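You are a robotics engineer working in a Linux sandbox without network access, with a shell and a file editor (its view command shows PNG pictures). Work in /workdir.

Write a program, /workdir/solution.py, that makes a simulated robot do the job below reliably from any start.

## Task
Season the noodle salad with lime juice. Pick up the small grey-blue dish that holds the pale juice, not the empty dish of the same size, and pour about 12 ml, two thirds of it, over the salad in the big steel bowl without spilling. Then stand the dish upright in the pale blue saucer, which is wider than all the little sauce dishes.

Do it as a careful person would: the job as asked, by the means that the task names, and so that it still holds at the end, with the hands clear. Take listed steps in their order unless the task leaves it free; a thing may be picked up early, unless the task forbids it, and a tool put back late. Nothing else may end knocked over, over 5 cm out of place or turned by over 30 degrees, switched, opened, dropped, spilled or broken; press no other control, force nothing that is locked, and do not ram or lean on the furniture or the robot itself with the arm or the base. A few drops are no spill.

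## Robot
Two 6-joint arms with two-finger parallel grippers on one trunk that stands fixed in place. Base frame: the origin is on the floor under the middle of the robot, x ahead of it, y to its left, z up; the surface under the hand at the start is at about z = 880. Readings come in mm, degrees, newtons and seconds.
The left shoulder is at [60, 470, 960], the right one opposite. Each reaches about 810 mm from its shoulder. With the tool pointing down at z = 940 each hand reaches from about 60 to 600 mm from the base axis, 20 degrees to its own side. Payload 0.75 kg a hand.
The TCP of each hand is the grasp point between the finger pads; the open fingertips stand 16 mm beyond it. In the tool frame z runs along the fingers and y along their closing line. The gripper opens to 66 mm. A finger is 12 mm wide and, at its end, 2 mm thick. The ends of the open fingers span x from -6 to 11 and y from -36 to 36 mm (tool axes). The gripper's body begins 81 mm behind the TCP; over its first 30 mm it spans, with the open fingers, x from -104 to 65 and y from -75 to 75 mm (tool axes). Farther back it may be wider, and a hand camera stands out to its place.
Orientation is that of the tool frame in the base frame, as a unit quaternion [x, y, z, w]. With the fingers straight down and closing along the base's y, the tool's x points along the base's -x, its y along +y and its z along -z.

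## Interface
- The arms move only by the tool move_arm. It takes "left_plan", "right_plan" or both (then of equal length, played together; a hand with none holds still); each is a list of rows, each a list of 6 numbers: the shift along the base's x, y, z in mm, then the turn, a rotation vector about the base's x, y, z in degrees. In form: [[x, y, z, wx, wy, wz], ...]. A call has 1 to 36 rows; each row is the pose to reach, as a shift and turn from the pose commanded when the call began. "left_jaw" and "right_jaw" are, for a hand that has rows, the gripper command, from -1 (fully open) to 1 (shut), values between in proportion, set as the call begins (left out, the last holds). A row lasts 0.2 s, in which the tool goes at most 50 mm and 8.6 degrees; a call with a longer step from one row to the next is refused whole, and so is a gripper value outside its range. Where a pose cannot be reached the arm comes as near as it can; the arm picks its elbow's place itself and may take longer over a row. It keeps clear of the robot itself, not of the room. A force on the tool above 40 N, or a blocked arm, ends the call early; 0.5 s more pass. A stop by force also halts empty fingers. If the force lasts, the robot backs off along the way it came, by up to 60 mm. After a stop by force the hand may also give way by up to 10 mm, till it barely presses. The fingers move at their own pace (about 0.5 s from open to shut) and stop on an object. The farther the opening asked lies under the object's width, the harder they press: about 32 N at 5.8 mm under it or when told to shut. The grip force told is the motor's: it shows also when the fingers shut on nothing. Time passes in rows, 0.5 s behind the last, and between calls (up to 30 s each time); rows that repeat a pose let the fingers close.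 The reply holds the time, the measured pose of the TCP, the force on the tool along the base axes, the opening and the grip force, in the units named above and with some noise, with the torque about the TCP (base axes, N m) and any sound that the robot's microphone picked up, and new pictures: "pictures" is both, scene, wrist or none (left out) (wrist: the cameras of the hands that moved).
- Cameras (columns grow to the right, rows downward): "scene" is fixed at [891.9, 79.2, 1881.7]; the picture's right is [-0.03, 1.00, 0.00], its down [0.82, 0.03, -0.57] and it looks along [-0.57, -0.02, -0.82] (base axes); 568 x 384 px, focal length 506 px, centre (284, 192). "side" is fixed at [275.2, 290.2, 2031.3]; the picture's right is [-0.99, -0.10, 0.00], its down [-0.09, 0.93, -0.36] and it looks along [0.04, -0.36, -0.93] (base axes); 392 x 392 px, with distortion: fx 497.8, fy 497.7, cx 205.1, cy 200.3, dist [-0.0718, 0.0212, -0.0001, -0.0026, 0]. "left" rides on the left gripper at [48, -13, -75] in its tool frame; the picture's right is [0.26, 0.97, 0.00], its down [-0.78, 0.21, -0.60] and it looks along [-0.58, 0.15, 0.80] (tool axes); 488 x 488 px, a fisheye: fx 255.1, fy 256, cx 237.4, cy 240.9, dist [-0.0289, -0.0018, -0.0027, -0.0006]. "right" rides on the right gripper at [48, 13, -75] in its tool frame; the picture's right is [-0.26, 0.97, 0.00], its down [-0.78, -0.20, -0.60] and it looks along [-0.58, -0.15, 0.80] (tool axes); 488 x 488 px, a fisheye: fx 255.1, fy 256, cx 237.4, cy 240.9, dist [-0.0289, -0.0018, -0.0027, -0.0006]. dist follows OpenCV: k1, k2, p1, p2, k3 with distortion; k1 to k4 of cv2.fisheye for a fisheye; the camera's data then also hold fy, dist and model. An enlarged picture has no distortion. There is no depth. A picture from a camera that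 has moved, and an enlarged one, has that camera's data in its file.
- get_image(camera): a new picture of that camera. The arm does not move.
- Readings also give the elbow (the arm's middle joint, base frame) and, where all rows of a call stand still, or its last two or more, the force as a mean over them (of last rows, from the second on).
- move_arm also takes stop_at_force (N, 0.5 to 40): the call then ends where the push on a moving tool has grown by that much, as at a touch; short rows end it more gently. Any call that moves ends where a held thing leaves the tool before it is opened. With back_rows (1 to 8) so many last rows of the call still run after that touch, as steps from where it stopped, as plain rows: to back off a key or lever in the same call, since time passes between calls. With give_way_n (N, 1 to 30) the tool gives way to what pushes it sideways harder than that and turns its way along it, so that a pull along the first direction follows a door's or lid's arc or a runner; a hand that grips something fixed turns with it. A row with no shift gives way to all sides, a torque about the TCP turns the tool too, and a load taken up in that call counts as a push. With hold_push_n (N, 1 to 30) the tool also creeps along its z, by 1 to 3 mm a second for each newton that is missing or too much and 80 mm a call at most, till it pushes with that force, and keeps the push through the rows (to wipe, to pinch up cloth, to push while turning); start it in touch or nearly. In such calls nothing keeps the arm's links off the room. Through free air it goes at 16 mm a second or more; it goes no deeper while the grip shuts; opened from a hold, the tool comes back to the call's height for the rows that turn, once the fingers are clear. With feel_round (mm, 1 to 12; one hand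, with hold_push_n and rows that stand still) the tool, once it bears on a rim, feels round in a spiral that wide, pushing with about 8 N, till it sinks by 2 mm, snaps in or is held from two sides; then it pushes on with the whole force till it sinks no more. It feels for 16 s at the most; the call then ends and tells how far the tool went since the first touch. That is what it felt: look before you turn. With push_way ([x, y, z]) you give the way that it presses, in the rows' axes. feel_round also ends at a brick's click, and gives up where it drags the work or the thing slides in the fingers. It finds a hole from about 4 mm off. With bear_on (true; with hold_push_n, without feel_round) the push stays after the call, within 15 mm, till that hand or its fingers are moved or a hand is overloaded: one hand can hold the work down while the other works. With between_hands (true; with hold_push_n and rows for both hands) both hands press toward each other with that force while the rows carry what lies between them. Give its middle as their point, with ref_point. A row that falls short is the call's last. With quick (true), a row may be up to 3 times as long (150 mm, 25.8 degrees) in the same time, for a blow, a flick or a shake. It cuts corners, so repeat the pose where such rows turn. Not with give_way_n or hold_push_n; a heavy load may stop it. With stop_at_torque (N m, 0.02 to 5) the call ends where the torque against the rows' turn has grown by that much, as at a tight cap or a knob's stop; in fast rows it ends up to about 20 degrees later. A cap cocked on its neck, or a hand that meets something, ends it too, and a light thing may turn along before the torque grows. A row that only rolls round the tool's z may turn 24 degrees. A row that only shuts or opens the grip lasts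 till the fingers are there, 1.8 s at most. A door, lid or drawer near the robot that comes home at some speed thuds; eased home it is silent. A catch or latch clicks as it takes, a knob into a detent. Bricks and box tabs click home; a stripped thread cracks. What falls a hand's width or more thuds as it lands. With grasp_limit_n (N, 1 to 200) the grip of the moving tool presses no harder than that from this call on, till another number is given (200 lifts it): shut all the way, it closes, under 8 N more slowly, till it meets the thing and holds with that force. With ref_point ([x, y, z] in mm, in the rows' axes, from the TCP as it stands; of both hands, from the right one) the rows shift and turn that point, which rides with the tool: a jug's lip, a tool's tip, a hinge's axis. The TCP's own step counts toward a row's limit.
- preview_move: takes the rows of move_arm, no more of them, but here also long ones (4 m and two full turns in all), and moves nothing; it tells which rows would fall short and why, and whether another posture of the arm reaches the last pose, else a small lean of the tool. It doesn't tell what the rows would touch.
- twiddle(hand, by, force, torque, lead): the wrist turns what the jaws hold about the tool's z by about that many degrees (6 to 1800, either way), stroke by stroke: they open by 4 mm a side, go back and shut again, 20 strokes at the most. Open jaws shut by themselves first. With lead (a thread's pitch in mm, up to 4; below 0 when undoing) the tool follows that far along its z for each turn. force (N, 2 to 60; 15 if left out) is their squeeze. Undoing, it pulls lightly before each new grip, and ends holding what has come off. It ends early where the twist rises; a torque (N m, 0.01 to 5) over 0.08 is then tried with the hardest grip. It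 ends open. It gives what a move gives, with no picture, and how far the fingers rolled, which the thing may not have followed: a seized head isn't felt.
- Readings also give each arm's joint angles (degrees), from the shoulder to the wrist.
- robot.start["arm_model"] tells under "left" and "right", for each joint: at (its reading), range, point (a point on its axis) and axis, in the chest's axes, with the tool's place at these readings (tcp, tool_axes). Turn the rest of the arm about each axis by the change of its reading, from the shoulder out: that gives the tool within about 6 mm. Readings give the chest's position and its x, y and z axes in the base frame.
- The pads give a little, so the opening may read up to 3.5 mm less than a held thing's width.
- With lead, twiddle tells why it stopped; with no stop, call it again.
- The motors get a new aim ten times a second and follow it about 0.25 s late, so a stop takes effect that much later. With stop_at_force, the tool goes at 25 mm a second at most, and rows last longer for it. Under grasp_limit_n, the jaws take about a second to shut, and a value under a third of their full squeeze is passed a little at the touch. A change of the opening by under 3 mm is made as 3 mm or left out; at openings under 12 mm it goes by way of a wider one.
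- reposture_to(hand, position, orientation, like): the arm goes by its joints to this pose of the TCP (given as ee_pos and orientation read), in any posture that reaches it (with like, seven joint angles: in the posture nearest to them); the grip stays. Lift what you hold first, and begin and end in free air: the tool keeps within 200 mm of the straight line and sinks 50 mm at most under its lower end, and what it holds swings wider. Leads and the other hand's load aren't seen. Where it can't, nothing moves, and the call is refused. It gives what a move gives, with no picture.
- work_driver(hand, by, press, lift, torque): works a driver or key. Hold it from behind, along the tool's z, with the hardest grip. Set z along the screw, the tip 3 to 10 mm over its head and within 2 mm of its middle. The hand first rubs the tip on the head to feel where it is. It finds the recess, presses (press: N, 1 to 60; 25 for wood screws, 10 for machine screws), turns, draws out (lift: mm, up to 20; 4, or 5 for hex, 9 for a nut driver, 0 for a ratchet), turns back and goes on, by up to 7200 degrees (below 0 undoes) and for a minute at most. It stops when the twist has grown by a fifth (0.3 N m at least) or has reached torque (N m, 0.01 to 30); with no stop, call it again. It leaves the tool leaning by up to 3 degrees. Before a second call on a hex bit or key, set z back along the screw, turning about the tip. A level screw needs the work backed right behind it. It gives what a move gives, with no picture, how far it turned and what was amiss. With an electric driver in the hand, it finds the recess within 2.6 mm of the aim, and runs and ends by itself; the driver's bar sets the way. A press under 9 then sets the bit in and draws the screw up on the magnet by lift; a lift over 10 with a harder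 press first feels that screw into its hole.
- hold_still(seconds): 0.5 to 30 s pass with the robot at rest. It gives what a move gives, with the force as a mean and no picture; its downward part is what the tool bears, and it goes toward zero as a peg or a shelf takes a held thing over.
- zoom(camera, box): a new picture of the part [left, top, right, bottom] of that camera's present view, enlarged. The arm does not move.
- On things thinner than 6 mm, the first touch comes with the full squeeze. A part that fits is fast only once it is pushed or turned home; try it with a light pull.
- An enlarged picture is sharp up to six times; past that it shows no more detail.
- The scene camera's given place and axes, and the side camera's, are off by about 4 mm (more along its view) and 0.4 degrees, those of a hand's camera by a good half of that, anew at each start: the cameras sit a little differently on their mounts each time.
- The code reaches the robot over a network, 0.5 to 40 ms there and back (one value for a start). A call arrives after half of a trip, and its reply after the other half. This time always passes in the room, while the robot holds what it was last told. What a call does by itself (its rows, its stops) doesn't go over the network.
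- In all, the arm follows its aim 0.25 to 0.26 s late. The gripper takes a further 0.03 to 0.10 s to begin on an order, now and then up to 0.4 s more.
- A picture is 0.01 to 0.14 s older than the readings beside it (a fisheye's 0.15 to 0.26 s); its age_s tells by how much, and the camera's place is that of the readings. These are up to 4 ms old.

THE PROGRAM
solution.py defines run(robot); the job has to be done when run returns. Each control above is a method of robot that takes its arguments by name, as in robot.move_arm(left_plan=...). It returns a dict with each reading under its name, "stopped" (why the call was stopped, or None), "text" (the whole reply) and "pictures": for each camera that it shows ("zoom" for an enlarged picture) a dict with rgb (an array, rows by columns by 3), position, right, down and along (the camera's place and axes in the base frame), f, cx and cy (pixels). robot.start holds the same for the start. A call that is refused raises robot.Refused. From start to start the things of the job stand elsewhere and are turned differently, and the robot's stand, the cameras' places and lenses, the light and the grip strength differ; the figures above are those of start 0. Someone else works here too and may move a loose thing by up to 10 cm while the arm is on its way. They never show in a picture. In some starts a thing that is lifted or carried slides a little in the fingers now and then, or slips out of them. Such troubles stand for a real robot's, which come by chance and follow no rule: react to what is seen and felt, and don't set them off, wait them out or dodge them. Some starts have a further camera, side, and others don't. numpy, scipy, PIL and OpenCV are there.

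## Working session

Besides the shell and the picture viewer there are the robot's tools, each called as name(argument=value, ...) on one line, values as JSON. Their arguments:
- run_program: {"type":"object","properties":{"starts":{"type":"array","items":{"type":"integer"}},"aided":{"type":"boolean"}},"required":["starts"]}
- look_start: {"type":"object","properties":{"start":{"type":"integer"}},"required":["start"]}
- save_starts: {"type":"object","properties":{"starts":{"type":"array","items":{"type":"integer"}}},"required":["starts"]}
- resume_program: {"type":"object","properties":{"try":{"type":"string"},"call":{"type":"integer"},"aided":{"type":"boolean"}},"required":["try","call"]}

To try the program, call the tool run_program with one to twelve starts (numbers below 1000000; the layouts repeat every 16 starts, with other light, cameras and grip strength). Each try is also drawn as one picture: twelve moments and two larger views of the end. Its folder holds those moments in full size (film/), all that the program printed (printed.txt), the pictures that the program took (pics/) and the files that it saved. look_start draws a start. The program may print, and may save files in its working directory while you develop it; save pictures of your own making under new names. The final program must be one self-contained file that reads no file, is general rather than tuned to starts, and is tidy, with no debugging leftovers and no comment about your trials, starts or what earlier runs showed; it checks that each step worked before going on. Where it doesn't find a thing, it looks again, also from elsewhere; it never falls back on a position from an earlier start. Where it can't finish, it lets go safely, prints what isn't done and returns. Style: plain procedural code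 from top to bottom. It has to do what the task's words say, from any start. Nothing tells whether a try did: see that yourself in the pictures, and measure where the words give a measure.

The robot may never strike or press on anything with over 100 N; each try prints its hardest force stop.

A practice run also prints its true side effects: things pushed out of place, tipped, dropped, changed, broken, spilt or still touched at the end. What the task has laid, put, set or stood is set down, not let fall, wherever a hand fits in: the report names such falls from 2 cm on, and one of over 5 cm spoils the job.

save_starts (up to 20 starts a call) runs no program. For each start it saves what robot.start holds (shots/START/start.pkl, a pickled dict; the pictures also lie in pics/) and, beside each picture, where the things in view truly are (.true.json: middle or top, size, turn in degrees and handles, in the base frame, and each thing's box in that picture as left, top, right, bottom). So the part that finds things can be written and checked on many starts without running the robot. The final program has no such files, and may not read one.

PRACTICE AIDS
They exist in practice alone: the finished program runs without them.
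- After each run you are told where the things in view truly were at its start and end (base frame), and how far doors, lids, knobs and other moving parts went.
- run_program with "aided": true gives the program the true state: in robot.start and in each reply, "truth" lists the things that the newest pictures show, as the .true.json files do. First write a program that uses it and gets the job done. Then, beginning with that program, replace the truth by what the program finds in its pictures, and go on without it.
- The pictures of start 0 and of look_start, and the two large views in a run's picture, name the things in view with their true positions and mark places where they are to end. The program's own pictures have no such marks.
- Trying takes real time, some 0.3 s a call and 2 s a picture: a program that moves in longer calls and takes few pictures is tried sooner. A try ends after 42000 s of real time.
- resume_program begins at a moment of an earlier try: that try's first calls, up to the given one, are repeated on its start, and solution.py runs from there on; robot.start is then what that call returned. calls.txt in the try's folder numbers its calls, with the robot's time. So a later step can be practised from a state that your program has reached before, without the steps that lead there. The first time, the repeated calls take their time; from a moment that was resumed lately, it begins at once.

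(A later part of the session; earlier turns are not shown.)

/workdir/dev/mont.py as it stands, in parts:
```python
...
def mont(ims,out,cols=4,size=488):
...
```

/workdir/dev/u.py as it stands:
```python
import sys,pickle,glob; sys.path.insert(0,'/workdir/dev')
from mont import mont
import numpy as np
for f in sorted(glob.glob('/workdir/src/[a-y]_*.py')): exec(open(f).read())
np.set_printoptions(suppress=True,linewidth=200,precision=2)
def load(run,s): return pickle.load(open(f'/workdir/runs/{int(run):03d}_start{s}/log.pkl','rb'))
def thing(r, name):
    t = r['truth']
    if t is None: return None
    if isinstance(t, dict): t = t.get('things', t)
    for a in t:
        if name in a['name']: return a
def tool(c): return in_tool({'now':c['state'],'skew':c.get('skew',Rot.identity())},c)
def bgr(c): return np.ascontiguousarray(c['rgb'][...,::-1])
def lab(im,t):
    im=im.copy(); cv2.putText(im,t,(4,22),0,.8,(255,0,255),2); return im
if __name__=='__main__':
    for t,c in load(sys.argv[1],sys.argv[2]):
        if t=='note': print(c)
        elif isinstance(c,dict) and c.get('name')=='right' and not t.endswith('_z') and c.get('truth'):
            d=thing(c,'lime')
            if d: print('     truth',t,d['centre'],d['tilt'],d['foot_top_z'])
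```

run_program(starts=[175,176,177,178,179,180,181,182,183,184,185,186], aided=false)

```text
start 175: the program ran to its end; ended at 116 s after 96 calls; force stops 0; side effects: none; picture: runs/033_start175/film.png
truly, at the start (base frame, mm): grey-blue dish of lime juice middle [327.0, -129.0, 893.0], turned 133.0 degrees; big steel salad bowl middle [410.0, 70.0, 929.0], turned -90.0 degrees; saucer top [605.0, -219.0, 884.0], turned -90.0 degrees; slice of tomato middle [357.0, -8.0, 926.0], turned -90.0 degrees; strip of chilli middle [335.0, 24.0, 918.0], turned -78.0 degrees; slice of tomato middle [363.0, 18.0, 914.0], turned -92.0 degrees; crumb of minced pork middle [422.0, -12.0, 914.0], turned -87.0 degrees; crumb of minced pork middle [411.0, -8.0, 911.0], turned -86.0 degrees; strip of chilli middle [419.0, -9.0, 909.0], turned -73.0 degrees; pinch of chopped herbs middle [378.0, 7.0, 903.0], turned -90.0 degrees; slice of tomato middle [385.0, 29.0, 917.0], turned -91.0 degrees; pinch of chopped herbs middle [354.0, 26.0, 903.0], turned -90.0 degrees; pinch of chopped herbs middle [416.0, 4.0, 903.0], turned -90.0 degrees; pinch of chopped herbs middle [395.0, 30.0, 903.0], turned -91.0 degrees; strip of chilli middle [420.0, 36.0, 913.0], turned -83.0 degrees; slice of tomato middle [335.0, 74.0, 921.0], turned -80.0 degrees
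truly, at the end (base frame, mm): grey-blue dish of lime juice middle [603.0, -219.0, 898.0], turned 94.0 degrees; big steel salad bowl middle [410.0, 70.0, 929.0], turned -90.0 degrees; saucer top [604.0, -220.0, 884.0], turned -90.0 degrees; pale blue saucer middle [604.0, -220.0, 891.0], turned -90.0 degrees; strip of chilli middle [733.0, -218.0, 896.0], turned -88.0 degrees; half onion middle [684.0, -115.0, 895.0], turned -90.0 degrees; lilac dish of chilli strips middle [734.0, -228.0, 890.0], turned -90.0 degrees; strip of chilli middle [740.0, -221.0, 895.0], turned -89.0 degrees; strip of chilli middle [757.0, -233.0, 901.0], turned -90.0 degrees; strip of chilli middle [757.0, -237.0, 899.0], turned -91.0 degrees; half onion middle [676.0, -24.0, 895.0], turned -90.0 degrees; crumb of minced pork middle [422.0, -12.0, 914.0], turned -90.0 degrees; strip of chilli middle [419.0, -8.0, 909.0], turned -71.0 degrees; crumb of minced pork middle [411.0, -5.0, 910.0], turned -94.0 degrees; red cutting mat middle [680.0, -14.0, 881.0], turned -92.0 degrees; pinch of chopped herbs middle [452.0, 11.0, 903.0], turned -91.0 degrees
Poured about 62% of the juice over the salad.
The dish stands in the saucer.

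start 176: the program ran to its end; ended at 176 s after 148 calls; force stops 0; side effects: none; picture: runs/033_start176/film.png
truly, at the start (base frame, mm): grey-blue dish of lime juice middle [340.0, -212.0, 893.0], turned 140.0 degrees; big steel salad bowl middle [360.0, 20.0, 929.0], turned -90.0 degrees; saucer top [555.0, -269.0, 884.0], turned -90.0 degrees; slice of tomato middle [307.0, -58.0, 926.0], turned -90.0 degrees; strip of chilli middle [285.0, -26.0, 918.0], turned -78.0 degrees; slice of tomato middle [313.0, -32.0, 914.0], turned -92.0 degrees; strip of chilli middle [369.0, -59.0, 909.0], turned -73.0 degrees; pinch of chopped herbs middle [328.0, -43.0, 903.0], turned -90.0 degrees; slice of tomato middle [335.0, -21.0, 917.0], turned -91.0 degrees; crumb of minced pork middle [382.0, -43.0, 911.0], turned -90.0 degrees; pinch of chopped herbs middle [366.0, -46.0, 903.0], turned -90.0 degrees; pinch of chopped herbs middle [304.0, -24.0, 903.0], turned -90.0 degrees; pinch of chopped herbs middle [345.0, -20.0, 903.0], turned -91.0 degrees; strip of chilli middle [370.0, -14.0, 913.0], turned -83.0 degrees; strip of chilli middle [391.0, -6.0, 922.0], turned -90.0 degrees; slice of tomato middle [285.0, 24.0, 921.0], turned -80.0 degrees
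truly, at the end (base frame, mm): grey-blue dish of lime juice middle [556.0, -269.0, 898.0], turned 99.0 degrees; big steel salad bowl middle [360.0, 20.0, 929.0], turned -90.0 degrees; saucer top [555.0, -269.0, 884.0], turned -90.0 degrees; pale blue saucer middle [555.0, -269.0, 891.0], turned -90.0 degrees; half onion middle [634.0, -165.0, 895.0], turned -90.0 degrees; strip of chilli middle [683.0, -268.0, 896.0], turned -88.0 degrees; lilac dish of chilli strips middle [684.0, -278.0, 890.0], turned -90.0 degrees; strip of chilli middle [690.0, -271.0, 895.0], turned -89.0 degrees; strip of chilli middle [707.0, -283.0, 901.0], turned -90.0 degrees; strip of chilli middle [707.0, -287.0, 899.0], turned -91.0 degrees; strip of chilli middle [370.0, -59.0, 910.0], turned -70.0 degrees; half onion middle [626.0, -74.0, 895.0], turned -90.0 degrees; crumb of minced pork middle [382.0, -43.0, 911.0], turned -89.0 degrees; pinch of chopped herbs middle [403.0, -40.0, 903.0], turned -90.0 degrees; pinch of chopped herbs middle [368.0, -46.0, 903.0], turned -90.0 degrees; red cutting mat middle [630.0, -64.0, 881.0], turned -92.0 degrees
Poured about 69% of the juice over the salad.
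The dish stands in the saucer.

start 177: the program ran to its end; ended at 166 s after 133 calls; force stops 0; side effects: none; picture: runs/033_start177/film.png
truly, at the start (base frame, mm): grey-blue dish of lime juice middle [329.0, -220.0, 893.0], turned -17.0 degrees; big steel salad bowl middle [360.0, 170.0, 929.0], turned -90.0 degrees; saucer top [555.0, -119.0, 884.0], turned -90.0 degrees; slice of tomato middle [357.0, 242.0, 915.0], turned -88.0 degrees; slice of tomato middle [350.0, 234.0, 919.0], turned -88.0 degrees; strip of chilli middle [391.0, 238.0, 917.0], turned -85.0 degrees; pinch of chopped herbs middle [352.0, 237.0, 903.0], turned -90.0 degrees; strip of chilli middle [347.0, 219.0, 916.0], turned -74.0 degrees; strip of chilli middle [397.0, 233.0, 916.0], turned -82.0 degrees; strip of chilli middle [381.0, 224.0, 919.0], turned -81.0 degrees; pinch of chopped herbs middle [314.0, 227.0, 910.0], turned -89.0 degrees; slice of tomato middle [388.0, 228.0, 911.0], turned -93.0 degrees; slice of tomato middle [355.0, 215.0, 910.0], turned -90.0 degrees; strip of chilli middle [389.0, 215.0, 917.0], turned -97.0 degrees; strip of chilli middle [356.0, 208.0, 914.0], turned -92.0 degrees; slice of tomato middle [326.0, 207.0, 911.0], turned -89.0 degrees
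truly, at the end (base frame, mm): grey-blue dish of lime juice middle [554.0, -121.0, 898.0], turned -63.0 degrees; big steel salad bowl middle [360.0, 170.0, 929.0], turned -90.0 degrees; saucer top [552.0, -122.0, 884.0], turned -90.0 degrees; pale blue saucer middle [552.0, -122.0, 891.0], turned -90.0 degrees; strip of chilli middle [683.0, -118.0, 896.0], turned -88.0 degrees; lilac dish of chilli strips middle [684.0, -128.0, 890.0], turned -90.0 degrees; strip of chilli middle [690.0, -121.0, 895.0], turned -89.0 degrees; half onion middle [634.0, -15.0, 895.0], turned -90.0 degrees; strip of chilli middle [707.0, -133.0, 901.0], turned -90.0 degrees; strip of chilli middle [707.0, -137.0, 899.0], turned -91.0 degrees; half onion middle [626.0, 76.0, 895.0], turned -90.0 degrees; crumb of minced pork middle [372.0, 88.0, 914.0], turned -75.0 degrees; strip of chilli middle [372.0, 90.0, 910.0], turned -68.0 degrees; crumb of minced pork middle [367.0, 93.0, 910.0], turned -112.0 degrees; red cutting mat middle [630.0, 86.0, 881.0], turned -92.0 degrees; strip of chilli middle [403.0, 114.0, 910.0], turned 36.0 degrees
Poured about 61% of the juice over the salad.
The dish stands in the saucer.

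start 178: the program ran to its end; ended at 113 s after 94 calls; force stops 0; side effects: none; picture: runs/033_start178/film.png
truly, at the start (base frame, mm): grey-blue dish of lime juice middle [396.0, -143.0, 893.0], turned -139.0 degrees; big steel salad bowl middle [410.0, 70.0, 929.0], turned -90.0 degrees; saucer top [605.0, -219.0, 884.0], turned -90.0 degrees; slice of tomato middle [357.0, -8.0, 926.0], turned -90.0 degrees; strip of chilli middle [335.0, 24.0, 918.0], turned -78.0 degrees; slice of tomato middle [363.0, 18.0, 914.0], turned -92.0 degrees; strip of chilli middle [419.0, -9.0, 909.0], turned -73.0 degrees; pinch of chopped herbs middle [378.0, 7.0, 903.0], turned -90.0 degrees; slice of tomato middle [385.0, 29.0, 917.0], turned -91.0 degrees; pinch of chopped herbs middle [416.0, 4.0, 903.0], turned -90.0 degrees; pinch of chopped herbs middle [354.0, 26.0, 903.0], turned -90.0 degrees; pinch of chopped herbs middle [395.0, 30.0, 903.0], turned -91.0 degrees; strip of chilli middle [420.0, 36.0, 913.0], turned -83.0 degrees; slice of tomato middle [335.0, 74.0, 921.0], turned -80.0 degrees; pinch of chopped herbs middle [333.0, 60.0, 917.0], turned -88.0 degrees; pinch of chopped herbs middle [452.0, 12.0, 903.0], turned -90.0 degrees
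truly, at the end (base frame, mm): grey-blue dish of lime juice middle [604.0, -219.0, 898.0], turned 154.0 degrees; big steel salad bowl middle [410.0, 70.0, 929.0], turned -90.0 degrees; saucer top [605.0, -219.0, 884.0], turned -90.0 degrees; pale blue saucer middle [605.0, -219.0, 891.0], turned -90.0 degrees; strip of chilli middle [733.0, -218.0, 896.0], turned -88.0 degrees; half onion middle [684.0, -115.0, 895.0], turned -90.0 degrees; lilac dish of chilli strips middle [734.0, -227.0, 890.0], turned -90.0 degrees; strip of chilli middle [740.0, -220.0, 895.0], turned -89.0 degrees; strip of chilli middle [757.0, -233.0, 901.0], turned -90.0 degrees; strip of chilli middle [757.0, -237.0, 899.0], turned -91.0 degrees; half onion middle [676.0, -24.0, 895.0], turned -90.0 degrees; strip of chilli middle [426.0, -9.0, 912.0], turned -7.0 degrees; top drawer middle [489.0, -115.0, 764.0], slid to 0.0 (shut 0.0, open 475.0); red cutting mat middle [680.0, -14.0, 881.0], turned -92.0 degrees; pinch of chopped herbs middle [454.0, 13.0, 903.0], turned -89.0 degrees; strip of chilli middle [440.0, 16.0, 909.0], turned 6.0 degrees
truly, parts that move: top drawer slides from 0 (shut) to 475 (open) mm: 0 at the start, 0 to 0 on the way, 0 at the end
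Poured about 61% of the juice over the salad.
The dish stands in the saucer.

start 179: the program ran to its end; ended at 119 s after 98 calls; force stops 0; side effects: none; picture: runs/033_start179/film.png
truly, at the start (base frame, mm): grey-blue dish of lime juice middle [419.0, -222.0, 893.0], turned 57.0 degrees; big steel salad bowl middle [360.0, 20.0, 929.0], turned -90.0 degrees; saucer top [555.0, -269.0, 884.0], turned -90.0 degrees; slice of tomato middle [307.0, -58.0, 926.0], turned -90.0 degrees; slice of tomato middle [313.0, -32.0, 914.0], turned -92.0 degrees; strip of chilli middle [285.0, -26.0, 918.0], turned -78.0 degrees; pinch of chopped herbs middle [328.0, -43.0, 903.0], turned -90.0 degrees; pinch of chopped herbs middle [366.0, -46.0, 903.0], turned -90.0 degrees; slice of tomato middle [335.0, -21.0, 917.0], turned -91.0 degrees; pinch of chopped herbs middle [304.0, -24.0, 903.0], turned -90.0 degrees; pinch of chopped herbs middle [345.0, -20.0, 903.0], turned -91.0 degrees; pinch of chopped herbs middle [402.0, -38.0, 903.0], turned -90.0 degrees; pale blue saucer middle [555.0, -269.0, 891.0], turned -90.0 degrees; strip of chilli middle [370.0, -14.0, 913.0], turned -83.0 degrees; strip of chilli middle [391.0, -6.0, 922.0], turned -90.0 degrees; pinch of chopped herbs middle [382.0, -16.0, 903.0], turned -90.0 degrees
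truly, at the end (base frame, mm): grey-blue dish of lime juice middle [551.0, -271.0, 898.0], turned -15.0 degrees; big steel salad bowl middle [360.0, 20.0, 929.0], turned -90.0 degrees; saucer top [551.0, -271.0, 884.0], turned -90.0 degrees; pale blue saucer middle [551.0, -271.0, 891.0], turned -90.0 degrees; half onion middle [634.0, -165.0, 895.0], turned -90.0 degrees; strip of chilli middle [683.0, -268.0, 896.0], turned -88.0 degrees; lilac dish of chilli strips middle [684.0, -278.0, 890.0], turned -90.0 degrees; strip of chilli middle [690.0, -271.0, 895.0], turned -89.0 degrees; strip of chilli middle [707.0, -283.0, 901.0], turned -90.0 degrees; strip of chilli middle [707.0, -287.0, 899.0], turned -91.0 degrees; pinch of chopped herbs middle [415.0, -38.0, 912.0], turned 24.0 degrees; half onion middle [626.0, -74.0, 895.0], turned -90.0 degrees; pinch of chopped herbs middle [385.0, -41.0, 919.0], turned -24.0 degrees; top drawer middle [439.0, -165.0, 764.0], slid to 0.0 (shut 0.0, open 475.0); pinch of chopped herbs middle [367.0, -47.0, 903.0], turned -89.0 degrees; red cutting mat middle [630.0, -64.0, 881.0], turned -92.0 degrees
truly, parts that move: top drawer slides from 0 (shut) to 475 (open) mm: 0 at the start, 0 to 0 on the way, 0 at the end
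Poured about 68% of the juice over the salad.
The dish stands in the saucer.

start 180: the program ran to its end; ended at 118 s after 95 calls; force stops 0; side effects: none; picture: runs/033_start180/film.png
truly, at the start (base frame, mm): grey-blue dish of lime juice middle [351.0, -346.0, 893.0], turned 131.0 degrees; big steel salad bowl middle [360.0, 20.0, 929.0], turned -90.0 degrees; saucer top [555.0, -269.0, 884.0], turned -90.0 degrees; slice of tomato middle [307.0, -58.0, 926.0], turned -90.0 degrees; strip of chilli middle [369.0, -59.0, 909.0], turned -73.0 degrees; slice of tomato middle [313.0, -32.0, 914.0], turned -92.0 degrees; strip of chilli middle [285.0, -26.0, 918.0], turned -78.0 degrees; pinch of chopped herbs middle [328.0, -43.0, 903.0], turned -90.0 degrees; pinch of chopped herbs middle [366.0, -46.0, 903.0], turned -90.0 degrees; slice of tomato middle [335.0, -21.0, 917.0], turned -91.0 degrees; pinch of chopped herbs middle [304.0, -24.0, 903.0], turned -90.0 degrees; pale blue saucer middle [555.0, -269.0, 891.0], turned -90.0 degrees; pinch of chopped herbs middle [402.0, -38.0, 903.0], turned -90.0 degrees; pinch of chopped herbs middle [345.0, -20.0, 903.0], turned -91.0 degrees; strip of chilli middle [370.0, -14.0, 913.0], turned -83.0 degrees; crumb of minced pork middle [289.0, -3.0, 910.0], turned -89.0 degrees
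truly, at the end (base frame, mm): grey-blue dish of lime juice middle [554.0, -269.0, 898.0], turned 66.0 degrees; big steel salad bowl middle [360.0, 20.0, 929.0], turned -90.0 degrees; saucer top [554.0, -270.0, 884.0], turned -90.0 degrees; pale blue saucer middle [554.0, -270.0, 891.0], turned -90.0 degrees; half onion middle [634.0, -165.0, 895.0], turned -90.0 degrees; strip of chilli middle [683.0, -268.0, 896.0], turned -88.0 degrees; lilac dish of chilli strips middle [684.0, -278.0, 890.0], turned -90.0 degrees; strip of chilli middle [690.0, -271.0, 895.0], turned -89.0 degrees; strip of chilli middle [707.0, -283.0, 901.0], turned -90.0 degrees; strip of chilli middle [707.0, -287.0, 899.0], turned -91.0 degrees; half onion middle [626.0, -74.0, 895.0], turned -90.0 degrees; pinch of chopped herbs middle [409.0, -43.0, 912.0], turned -70.0 degrees; red cutting mat middle [630.0, -64.0, 881.0], turned -92.0 degrees; pinch of chopped herbs middle [352.0, -44.0, 922.0], turned 11.0 degrees; pinch of chopped herbs middle [372.0, -42.0, 903.0], turned -100.0 degrees; slice of tomato middle [311.0, -55.0, 921.0], turned -81.0 degrees
Poured about 62% of the juice over the salad.
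The dish stands in the saucer.

start 181: the program ran to its end; ended at 115 s after 95 calls; force stops 0; side effects: none; picture: runs/033_start181/film.png
truly, at the start (base frame, mm): grey-blue dish of lime juice middle [335.0, -281.0, 893.0], turned -12.0 degrees; big steel salad bowl middle [360.0, 20.0, 929.0], turned -90.0 degrees; saucer top [555.0, -269.0, 884.0], turned -90.0 degrees; slice of tomato middle [307.0, -58.0, 926.0], turned -90.0 degrees; crumb of minced pork middle [372.0, -62.0, 914.0], turned -87.0 degrees; crumb of minced pork middle [361.0, -57.0, 911.0], turned -86.0 degrees; crumb of minced pork middle [352.0, -54.0, 910.0], turned -90.0 degrees; strip of chilli middle [369.0, -59.0, 909.0], turned -73.0 degrees; slice of tomato middle [313.0, -32.0, 914.0], turned -92.0 degrees; strip of chilli middle [285.0, -26.0, 918.0], turned -78.0 degrees; pinch of chopped herbs middle [328.0, -43.0, 903.0], turned -90.0 degrees; pinch of chopped herbs middle [366.0, -46.0, 903.0], turned -90.0 degrees; crumb of minced pork middle [382.0, -43.0, 911.0], turned -90.0 degrees; slice of tomato middle [335.0, -21.0, 917.0], turned -91.0 degrees; pale blue saucer middle [555.0, -269.0, 891.0], turned -90.0 degrees; pinch of chopped herbs middle [304.0, -24.0, 903.0], turned -90.0 degrees
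truly, at the end (base frame, mm): grey-blue dish of lime juice middle [553.0, -270.0, 898.0], turned -72.0 degrees; big steel salad bowl middle [360.0, 20.0, 929.0], turned -90.0 degrees; saucer top [553.0, -271.0, 884.0], turned -91.0 degrees; pale blue saucer middle [553.0, -271.0, 891.0], turned -91.0 degrees; half onion middle [634.0, -165.0, 895.0], turned -90.0 degrees; strip of chilli middle [683.0, -268.0, 896.0], turned -88.0 degrees; lilac dish of chilli strips middle [684.0, -278.0, 890.0], turned -90.0 degrees; strip of chilli middle [690.0, -271.0, 895.0], turned -89.0 degrees; strip of chilli middle [707.0, -283.0, 901.0], turned -90.0 degrees; strip of chilli middle [707.0, -287.0, 899.0], turned -91.0 degrees; crumb of minced pork middle [373.0, -62.0, 914.0], turned -77.0 degrees; crumb of minced pork middle [398.0, -52.0, 911.0], turned -135.0 degrees; half onion middle [626.0, -74.0, 895.0], turned -90.0 degrees; strip of chilli middle [371.0, -59.0, 909.0], turned -71.0 degrees; crumb of minced pork middle [364.0, -56.0, 910.0], turned -91.0 degrees; crumb of minced pork middle [352.0, -58.0, 910.0], turned -33.0 degrees
Poured about 61% of the juice over the salad.
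The dish stands in the saucer.

start 182: the program ran to its end; ended at 111 s after 92 calls; force stops 0; side effects: none; picture: runs/033_start182/film.png
truly, at the start (base frame, mm): grey-blue dish of lime juice middle [321.0, -335.0, 893.0], turned -172.0 degrees; big steel salad bowl middle [360.0, 20.0, 929.0], turned -90.0 degrees; saucer top [555.0, -269.0, 884.0], turned -90.0 degrees; slice of tomato middle [307.0, -58.0, 926.0], turned -90.0 degrees; crumb of minced pork middle [372.0, -62.0, 914.0], turned -87.0 degrees; crumb of minced pork middle [361.0, -57.0, 911.0], turned -86.0 degrees; crumb of minced pork middle [352.0, -54.0, 910.0], turned -90.0 degrees; strip of chilli middle [369.0, -59.0, 909.0], turned -73.0 degrees; slice of tomato middle [313.0, -32.0, 914.0], turned -92.0 degrees; strip of chilli middle [285.0, -26.0, 918.0], turned -78.0 degrees; pinch of chopped herbs middle [328.0, -43.0, 903.0], turned -90.0 degrees; pinch of chopped herbs middle [366.0, -46.0, 903.0], turned -90.0 degrees; slice of tomato middle [335.0, -21.0, 917.0], turned -91.0 degrees; pinch of chopped herbs middle [304.0, -24.0, 903.0], turned -90.0 degrees; pinch of chopped herbs middle [345.0, -20.0, 903.0], turned -91.0 degrees; pale blue saucer middle [555.0, -269.0, 891.0], turned -90.0 degrees
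truly, at the end (base frame, mm): grey-blue dish of lime juice middle [556.0, -270.0, 898.0], turned 135.0 degrees; big steel salad bowl middle [360.0, 20.0, 929.0], turned -90.0 degrees; saucer top [554.0, -270.0, 884.0], turned -90.0 degrees; pale blue saucer middle [554.0, -270.0, 891.0], turned -90.0 degrees; half onion middle [634.0, -165.0, 895.0], turned -90.0 degrees; strip of chilli middle [683.0, -268.0, 896.0], turned -88.0 degrees; lilac dish of chilli strips middle [684.0, -278.0, 890.0], turned -90.0 degrees; strip of chilli middle [690.0, -271.0, 895.0], turned -89.0 degrees; strip of chilli middle [707.0, -283.0, 901.0], turned -90.0 degrees; strip of chilli middle [707.0, -287.0, 899.0], turned -91.0 degrees; half onion middle [626.0, -74.0, 895.0], turned -90.0 degrees; crumb of minced pork middle [371.0, -59.0, 911.0], turned -96.0 degrees; strip of chilli middle [369.0, -52.0, 909.0], turned -63.0 degrees; strip of chilli middle [385.0, -39.0, 909.0], turned 15.0 degrees; crumb of minced pork middle [363.0, -49.0, 910.0], turned -91.0 degrees; red cutting mat middle [630.0, -64.0, 881.0], turned -92.0 degrees
Poured about 57% of the juice over the salad.
The dish stands in the saucer.

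start 183: the program ran to its end; ended at 114 s after 95 calls; force stops 0; side effects: none; picture: runs/033_start183/film.png
truly, at the start (base frame, mm): grey-blue dish of lime juice middle [300.0, -156.0, 893.0], turned 78.0 degrees; big steel salad bowl middle [360.0, 70.0, 929.0], turned -90.0 degrees; saucer top [555.0, -219.0, 884.0], turned -90.0 degrees; slice of tomato middle [307.0, -8.0, 926.0], turned -90.0 degrees; crumb of minced pork middle [372.0, -12.0, 914.0], turned -87.0 degrees; crumb of minced pork middle [361.0, -7.0, 911.0], turned -86.0 degrees; crumb of minced pork middle [352.0, -4.0, 910.0], turned -90.0 degrees; strip of chilli middle [369.0, -9.0, 909.0], turned -73.0 degrees; slice of tomato middle [313.0, 18.0, 914.0], turned -92.0 degrees; strip of chilli middle [285.0, 24.0, 918.0], turned -78.0 degrees; pinch of chopped herbs middle [328.0, 7.0, 903.0], turned -90.0 degrees; crumb of minced pork middle [382.0, 7.0, 911.0], turned -90.0 degrees; pinch of chopped herbs middle [366.0, 4.0, 903.0], turned -90.0 degrees; slice of tomato middle [335.0, 29.0, 917.0], turned -91.0 degrees; pinch of chopped herbs middle [304.0, 26.0, 903.0], turned -90.0 degrees; pinch of chopped herbs middle [345.0, 30.0, 903.0], turned -91.0 degrees
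truly, at the end (base frame, mm): grey-blue dish of lime juice middle [554.0, -219.0, 898.0], turned 39.0 degrees; big steel salad bowl middle [360.0, 70.0, 929.0], turned -90.0 degrees; saucer top [555.0, -219.0, 884.0], turned -90.0 degrees; pale blue saucer middle [555.0, -219.0, 891.0], turned -90.0 degrees; strip of chilli middle [683.0, -218.0, 896.0], turned -88.0 degrees; half onion middle [634.0, -115.0, 895.0], turned -90.0 degrees; lilac dish of chilli strips middle [684.0, -228.0, 890.0], turned -90.0 degrees; strip of chilli middle [690.0, -221.0, 895.0], turned -89.0 degrees; strip of chilli middle [707.0, -233.0, 901.0], turned -90.0 degrees; strip of chilli middle [707.0, -237.0, 899.0], turned -91.0 degrees; crumb of minced pork middle [387.0, -5.0, 910.0], turned -11.0 degrees; crumb of minced pork middle [372.0, -10.0, 911.0], turned -82.0 degrees; half onion middle [626.0, -24.0, 895.0], turned -90.0 degrees; pinch of chopped herbs middle [410.0, 7.0, 911.0], turned -110.0 degrees; strip of chilli middle [367.0, -4.0, 909.0], turned -62.0 degrees; crumb of minced pork middle [363.0, -2.0, 910.0], turned -106.0 degrees
Poured about 69% of the juice over the salad.
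The dish stands in the saucer.

start 184: the program ran to its end; ended at 115 s after 95 calls; force stops 0; side effects: none; picture: runs/033_start184/film.png
truly, at the start (base frame, mm): grey-blue dish of lime juice middle [394.0, -148.0, 893.0], turned 19.0 degrees; big steel salad bowl middle [360.0, 70.0, 929.0], turned -90.0 degrees; saucer top [555.0, -219.0, 884.0], turned -90.0 degrees; slice of tomato middle [307.0, -8.0, 926.0], turned -90.0 degrees; crumb of minced pork middle [372.0, -12.0, 914.0], turned -87.0 degrees; crumb of minced pork middle [361.0, -7.0, 911.0], turned -86.0 degrees; strip of chilli middle [369.0, -9.0, 909.0], turned -73.0 degrees; slice of tomato middle [313.0, 18.0, 914.0], turned -92.0 degrees; strip of chilli middle [285.0, 24.0, 918.0], turned -78.0 degrees; pinch of chopped herbs middle [328.0, 7.0, 903.0], turned -90.0 degrees; slice of tomato middle [335.0, 29.0, 917.0], turned -91.0 degrees; pinch of chopped herbs middle [366.0, 4.0, 903.0], turned -90.0 degrees; pinch of chopped herbs middle [304.0, 26.0, 903.0], turned -90.0 degrees; pinch of chopped herbs middle [345.0, 30.0, 903.0], turned -91.0 degrees; strip of chilli middle [370.0, 36.0, 913.0], turned -83.0 degrees; pinch of chopped herbs middle [402.0, 12.0, 903.0], turned -90.0 degrees
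truly, at the end (base frame, mm): grey-blue dish of lime juice middle [556.0, -219.0, 898.0], turned -53.0 degrees; big steel salad bowl middle [360.0, 70.0, 929.0], turned -90.0 degrees; saucer top [555.0, -219.0, 884.0], turned -90.0 degrees; pale blue saucer middle [555.0, -219.0, 891.0], turned -90.0 degrees; strip of chilli middle [683.0, -218.0, 896.0], turned -88.0 degrees; half onion middle [634.0, -115.0, 895.0], turned -90.0 degrees; lilac dish of chilli strips middle [684.0, -228.0, 890.0], turned -90.0 degrees; strip of chilli middle [690.0, -221.0, 895.0], turned -89.0 degrees; strip of chilli middle [707.0, -233.0, 901.0], turned -90.0 degrees; strip of chilli middle [707.0, -237.0, 899.0], turned -91.0 degrees; half onion middle [626.0, -24.0, 895.0], turned -90.0 degrees; crumb of minced pork middle [371.0, -12.0, 913.0], turned -73.0 degrees; strip of chilli middle [368.0, -7.0, 910.0], turned -68.0 degrees; crumb of minced pork middle [361.0, -5.0, 910.0], turned -109.0 degrees; top drawer middle [439.0, -115.0, 764.0], slid to 0.0 (shut 0.0, open 475.0); red cutting mat middle [630.0, -14.0, 881.0], turned -92.0 degrees
truly, parts that move: top drawer slides from 0 (shut) to 475 (open) mm: 0 at the start, 0 to 0 on the way, 0 at the end
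Poured about 64% of the juice over the salad.
The dish stands in the saucer.

start 185: the program ran to its end; ended at 117 s after 94 calls; force stops 0; side effects: none; picture: runs/033_start185/film.png
truly, at the start (base frame, mm): grey-blue dish of lime juice middle [422.0, -161.0, 893.0], turned 101.0 degrees; big steel salad bowl middle [360.0, 120.0, 929.0], turned -90.0 degrees; saucer top [555.0, -169.0, 884.0], turned -90.0 degrees; slice of tomato middle [307.0, 42.0, 926.0], turned -90.0 degrees; crumb of minced pork middle [372.0, 38.0, 914.0], turned -87.0 degrees; crumb of minced pork middle [361.0, 43.0, 911.0], turned -86.0 degrees; strip of chilli middle [369.0, 41.0, 909.0], turned -73.0 degrees; crumb of minced pork middle [352.0, 46.0, 910.0], turned -90.0 degrees; slice of tomato middle [313.0, 68.0, 914.0], turned -92.0 degrees; pinch of chopped herbs middle [328.0, 57.0, 903.0], turned -90.0 degrees; strip of chilli middle [285.0, 74.0, 918.0], turned -78.0 degrees; pinch of chopped herbs middle [366.0, 54.0, 903.0], turned -90.0 degrees; slice of tomato middle [335.0, 79.0, 917.0], turned -91.0 degrees; pinch of chopped herbs middle [304.0, 76.0, 903.0], turned -90.0 degrees; pinch of chopped herbs middle [402.0, 62.0, 903.0], turned -90.0 degrees; strip of chilli middle [370.0, 86.0, 913.0], turned -83.0 degrees
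truly, at the end (base frame, mm): grey-blue dish of lime juice middle [555.0, -168.0, 898.0], turned 33.0 degrees; big steel salad bowl middle [360.0, 120.0, 929.0], turned -90.0 degrees; saucer top [554.0, -170.0, 884.0], turned -90.0 degrees; pale blue saucer middle [554.0, -170.0, 891.0], turned -90.0 degrees; strip of chilli middle [683.0, -168.0, 896.0], turned -88.0 degrees; lilac dish of chilli strips middle [684.0, -177.0, 890.0], turned -90.0 degrees; half onion middle [634.0, -65.0, 895.0], turned -90.0 degrees; strip of chilli middle [690.0, -170.0, 895.0], turned -89.0 degrees; strip of chilli middle [707.0, -183.0, 901.0], turned -90.0 degrees; strip of chilli middle [707.0, -187.0, 899.0], turned -91.0 degrees; half onion middle [626.0, 26.0, 895.0], turned -90.0 degrees; crumb of minced pork middle [371.0, 37.0, 913.0], turned -93.0 degrees; strip of chilli middle [370.0, 41.0, 910.0], turned -73.0 degrees; pinch of chopped herbs middle [373.0, 49.0, 918.0], turned 101.0 degrees; top drawer middle [439.0, -65.0, 764.0], slid to 0.0 (shut 0.0, open 475.0); red cutting mat middle [630.0, 36.0, 881.0], turned -92.0 degrees
truly, parts that move: top drawer slides from 0 (shut) to 475 (open) mm: 0 at the start, 0 to 0 on the way, 0 at the end
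Poured about 64% of the juice over the salad.
The dish stands in the saucer.

start 186: the program ran to its end; ended at 108 s after 92 calls; force stops 0; side effects: none; picture: runs/033_start186/film.png
truly, at the start (base frame, mm): grey-blue dish of lime juice middle [286.0, -82.0, 893.0], turned 154.0 degrees; big steel salad bowl middle [360.0, 120.0, 929.0], turned -90.0 degrees; saucer top [555.0, -169.0, 884.0], turned -90.0 degrees; slice of tomato middle [307.0, 42.0, 926.0], turned -90.0 degrees; crumb of minced pork middle [372.0, 38.0, 914.0], turned -87.0 degrees; crumb of minced pork middle [361.0, 43.0, 911.0], turned -86.0 degrees; strip of chilli middle [369.0, 41.0, 909.0], turned -73.0 degrees; crumb of minced pork middle [352.0, 46.0, 910.0], turned -90.0 degrees; slice of tomato middle [357.0, 192.0, 915.0], turned -88.0 degrees; slice of tomato middle [350.0, 184.0, 919.0], turned -88.0 degrees; slice of tomato middle [313.0, 68.0, 914.0], turned -92.0 degrees; strip of chilli middle [285.0, 74.0, 918.0], turned -78.0 degrees; pinch of chopped herbs middle [328.0, 57.0, 903.0], turned -90.0 degrees; strip of chilli middle [391.0, 188.0, 917.0], turned -85.0 degrees; crumb of minced pork middle [382.0, 57.0, 911.0], turned -90.0 degrees; pinch of chopped herbs middle [366.0, 54.0, 903.0], turned -90.0 degrees
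truly, at the end (base frame, mm): grey-blue dish of lime juice middle [555.0, -169.0, 898.0], turned 118.0 degrees; big steel salad bowl middle [360.0, 120.0, 929.0], turned -90.0 degrees; saucer top [554.0, -170.0, 884.0], turned -90.0 degrees; pale blue saucer middle [554.0, -170.0, 891.0], turned -90.0 degrees; strip of chilli middle [683.0, -168.0, 896.0], turned -88.0 degrees; half onion middle [634.0, -65.0, 895.0], turned -90.0 degrees; lilac dish of chilli strips middle [684.0, -178.0, 890.0], turned -90.0 degrees; strip of chilli middle [690.0, -171.0, 895.0], turned -89.0 degrees; strip of chilli middle [707.0, -183.0, 901.0], turned -90.0 degrees; strip of chilli middle [707.0, -187.0, 899.0], turned -91.0 degrees; half onion middle [626.0, 26.0, 895.0], turned -90.0 degrees; crumb of minced pork middle [367.0, 41.0, 911.0], turned 112.0 degrees; crumb of minced pork middle [417.0, 66.0, 911.0], turned 63.0 degrees; top drawer middle [439.0, -65.0, 764.0], slid to 0.0 (shut 0.0, open 475.0); strip of chilli middle [363.0, 48.0, 909.0], turned -60.0 degrees; red cutting mat middle [630.0, 36.0, 881.0], turned -92.0 degrees
truly, parts that move: top drawer slides from 0 (shut) to 475 (open) mm: 0 at the start, 0 to 0 on the way, 0 at the end
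Poured about 61% of the juice over the salad.
The dish stands in the saucer.
```

```bash
cd /workdir && cmp solution.py dev/final_032.py; cd dev && python3 t31.py 33
```

```text
175 left 7.2 (k 0.036) poured 11.9 ml tilt 2.0 off 1.9 q 0.77
176 left 0.0 (k 0.049) poured 18.0 ml tilt 1.9 off 1.2 q 0.72
177 left 7.1 (k 0.035) poured 11.9 ml tilt 1.8 off 1.9 q 0.93
178 left 7.5 (k 0.035) poured 11.6 ml tilt 1.8 off 1.1 q 0.59
179 left 6.6 (k 0.031) poured 12.4 ml tilt 2.3 off 0.9 q 0.82
180 left 7.9 (k 0.036) poured 11.3 ml tilt 2.1 off 1.2 q 0.78
181 left 6.6 (k 0.028) poured 12.4 ml tilt 1.8 off 0.8 q 0.81
182 left 8.4 (k 0.037) poured 10.9 ml tilt 1.8 off 2.1 q 0.68
183 left 6.8 (k 0.028) poured 12.2 ml tilt 1.4 off 0.8 q 0.83
184 left 7.2 (k 0.033) poured 11.9 ml tilt 1.8 off 1.0 q 0.86
185 left 7.1 (k 0.038) poured 11.9 ml tilt 1.8 off 2.0 q 0.96
186 left 7.6 (k 0.038) poured 11.5 ml tilt 1.9 off 1.7 q 0.63
```

View /workdir/dev/m.png

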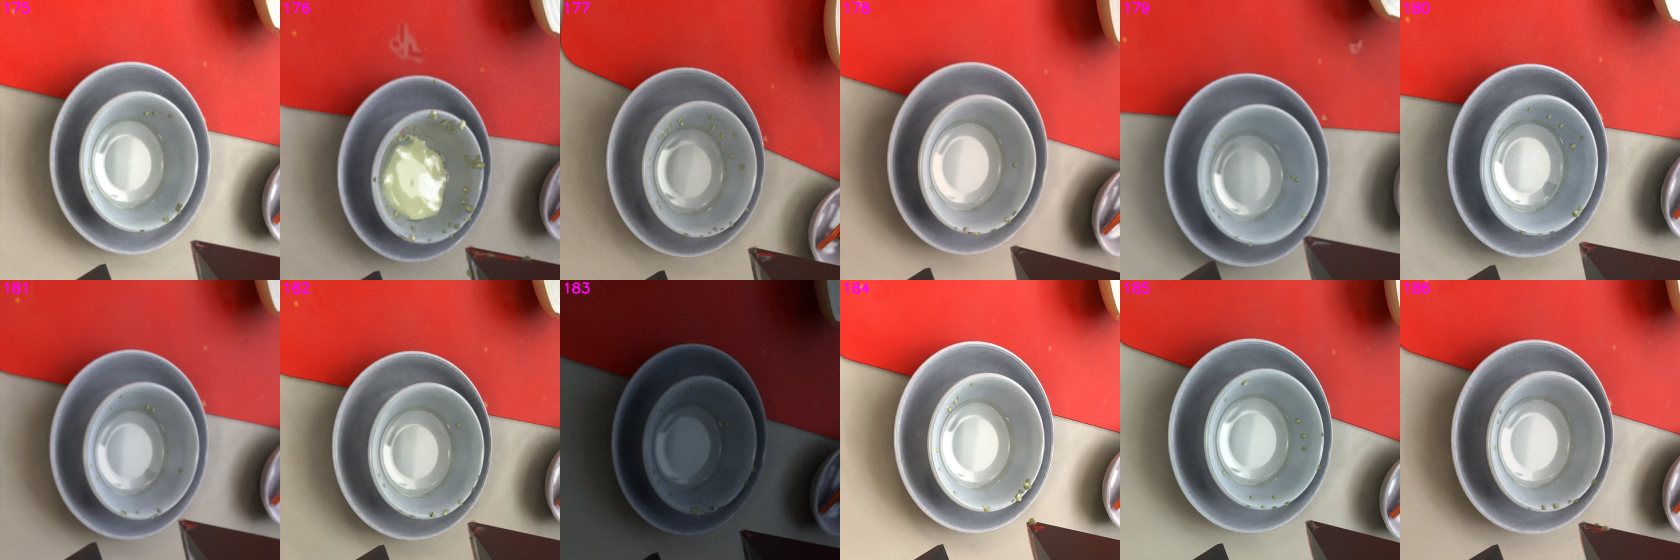

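save_starts(starts=[175,176,177,178,179,180,181,182,183,184,185,186])

```text
shots/175: start.pkl, pics/000_scene.true.json, pics/000_right.true.json, pics/000_left.true.json, pics/000_side.true.json
shots/176: start.pkl, pics/000_scene.true.json, pics/000_right.true.json, pics/000_left.true.json, pics/000_side.true.json
shots/177: start.pkl, pics/000_scene.true.json, pics/000_right.true.json, pics/000_left.true.json, pics/000_side.true.json
shots/178: start.pkl, pics/000_scene.true.json, pics/000_right.true.json, pics/000_left.true.json, pics/000_side.true.json
shots/179: start.pkl, pics/000_scene.true.json, pics/000_right.true.json, pics/000_left.true.json, pics/000_side.true.json
shots/180: start.pkl, pics/000_scene.true.json, pics/000_right.true.json, pics/000_left.true.json, pics/000_side.true.json
shots/181: start.pkl, pics/000_scene.true.json, pics/000_right.true.json, pics/000_left.true.json, pics/000_side.true.json
shots/182: start.pkl, pics/000_scene.true.json, pics/000_right.true.json, pics/000_left.true.json, pics/000_side.true.json
shots/183: start.pkl, pics/000_scene.true.json, pics/000_right.true.json, pics/000_left.true.json, pics/000_side.true.json
shots/184: start.pkl, pics/000_scene.true.json, pics/000_right.true.json, pics/000_left.true.json, pics/000_side.true.json
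shots/185: start.pkl, pics/000_scene.true.json, pics/000_right.true.json, pics/000_left.true.json, pics/000_side.true.json
shots/186: start.pkl, pics/000_scene.true.json, pics/000_right.true.json, pics/000_left.true.json, pics/000_side.true.json
```

```bash
cd /workdir/dev && python3 t36.py 33/176 33/177 33/179; grep -c hold_still ../runs/033_start1*/calls.txt | tr '\n' ' '; python3 - <<'E'
from t31 import *
F=sorted(glob.glob('/workdir/runs/033_start176/pics/*_zoom.png'))
mont([lab(cv2.imread(f),f[-12:-9]) for f in F[-28:]],'m.png',7,250)
E
```

```text
33/176 013:-2.0(0.6) 021:16.7(1.0) 028:18.3(0.9) 032:18.0(0.9) 035:16.5(0.9) 040:15.2(0.9) 044:16.0(0.7) 047:15.0(0.6) 051:15.0(0.7) 055:15.6(0.6) 059:15.4(0.7) 062:15.1(0.9) 070:15.2(0.8) 074:15.1(0.8) 077:14.9(0.9) 081:15.2(0.9) 085:15.6(0.9) 088:15.3(0.6) 092:15.1(0.6) 096:15.0(0.6) 099:15.3(0.7) 103:14.7(0.8) 106:14.4(0.7) 110:15.0(0.7) 118:15.1(0.8) 121:15.0(0.8) 124:15.1(0.8) 127:15.2(0.7) 131:15.3(0.8) 134:15.3(0.8) 137:15.3(0.8) 143:11.6(0.9) 146:11.5(0.8) 148:9.3(0.6) 151:11.6(0.6) 156:11.7(0.6)
33/177 013:-2.6(0.7) 021:17.9(1.0) 028:19.7(0.9) 032:19.1(0.9) 035:19.2(0.9) 040:19.2(0.9) 043:19.5(0.7) 055:19.2(0.9) 058:19.6(0.9) 062:19.0(0.8) 066:19.3(0.7) 070:19.2(0.9) 074:19.2(0.9) 077:19.2(0.9) 081:19.1(0.9) 085:18.7(0.7) 088:19.5(0.6) 096:18.7(0.8) 099:19.4(0.9) 103:19.4(0.9) 106:18.0(0.8) 110:19.3(0.7) 114:19.2(0.9) 117:19.4(0.9) 121:19.0(0.9) 127:19.2(0.8) 130:19.0(0.8) 132:18.5(0.6) 136:19.5(0.9) 140:19.4(0.8)
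33/179 013:-11.4(1.0) 021:18.6(0.9) 028:19.8(0.8) 032:19.4(0.9) 035:19.3(0.9) 040:18.7(0.9) 043:19.4(0.7) 047:19.1(0.6) 050:18.8(0.6) 054:18.6(0.8) 057:18.7(0.8) 061:18.3(0.8) 064:18.5(0.8) 068:19.6(0.8) 072:18.6(0.8) 076:18.7(0.8) 079:18.7(0.8) 085:18.4(0.9) 088:18.6(0.9) 090:20.3(0.6) 094:19.6(0.7) 098:19.3(0.8)
../runs/033_start175/calls.txt:3 ../runs/033_start176/calls.txt:10 ../runs/033_start177/calls.txt:6 ../runs/033_start178/calls.txt:3 ../runs/033_start179/calls.txt:3 ../runs/033_start180/calls.txt:3 ../runs/033_start181/calls.txt:4 ../runs/033_start182/calls.txt:3 ../runs/033_start183/calls.txt:3 ../runs/033_start184/calls.txt:3 ../runs/033_start185/calls.txt:3 ../runs/033_start186/calls.txt:3 
```

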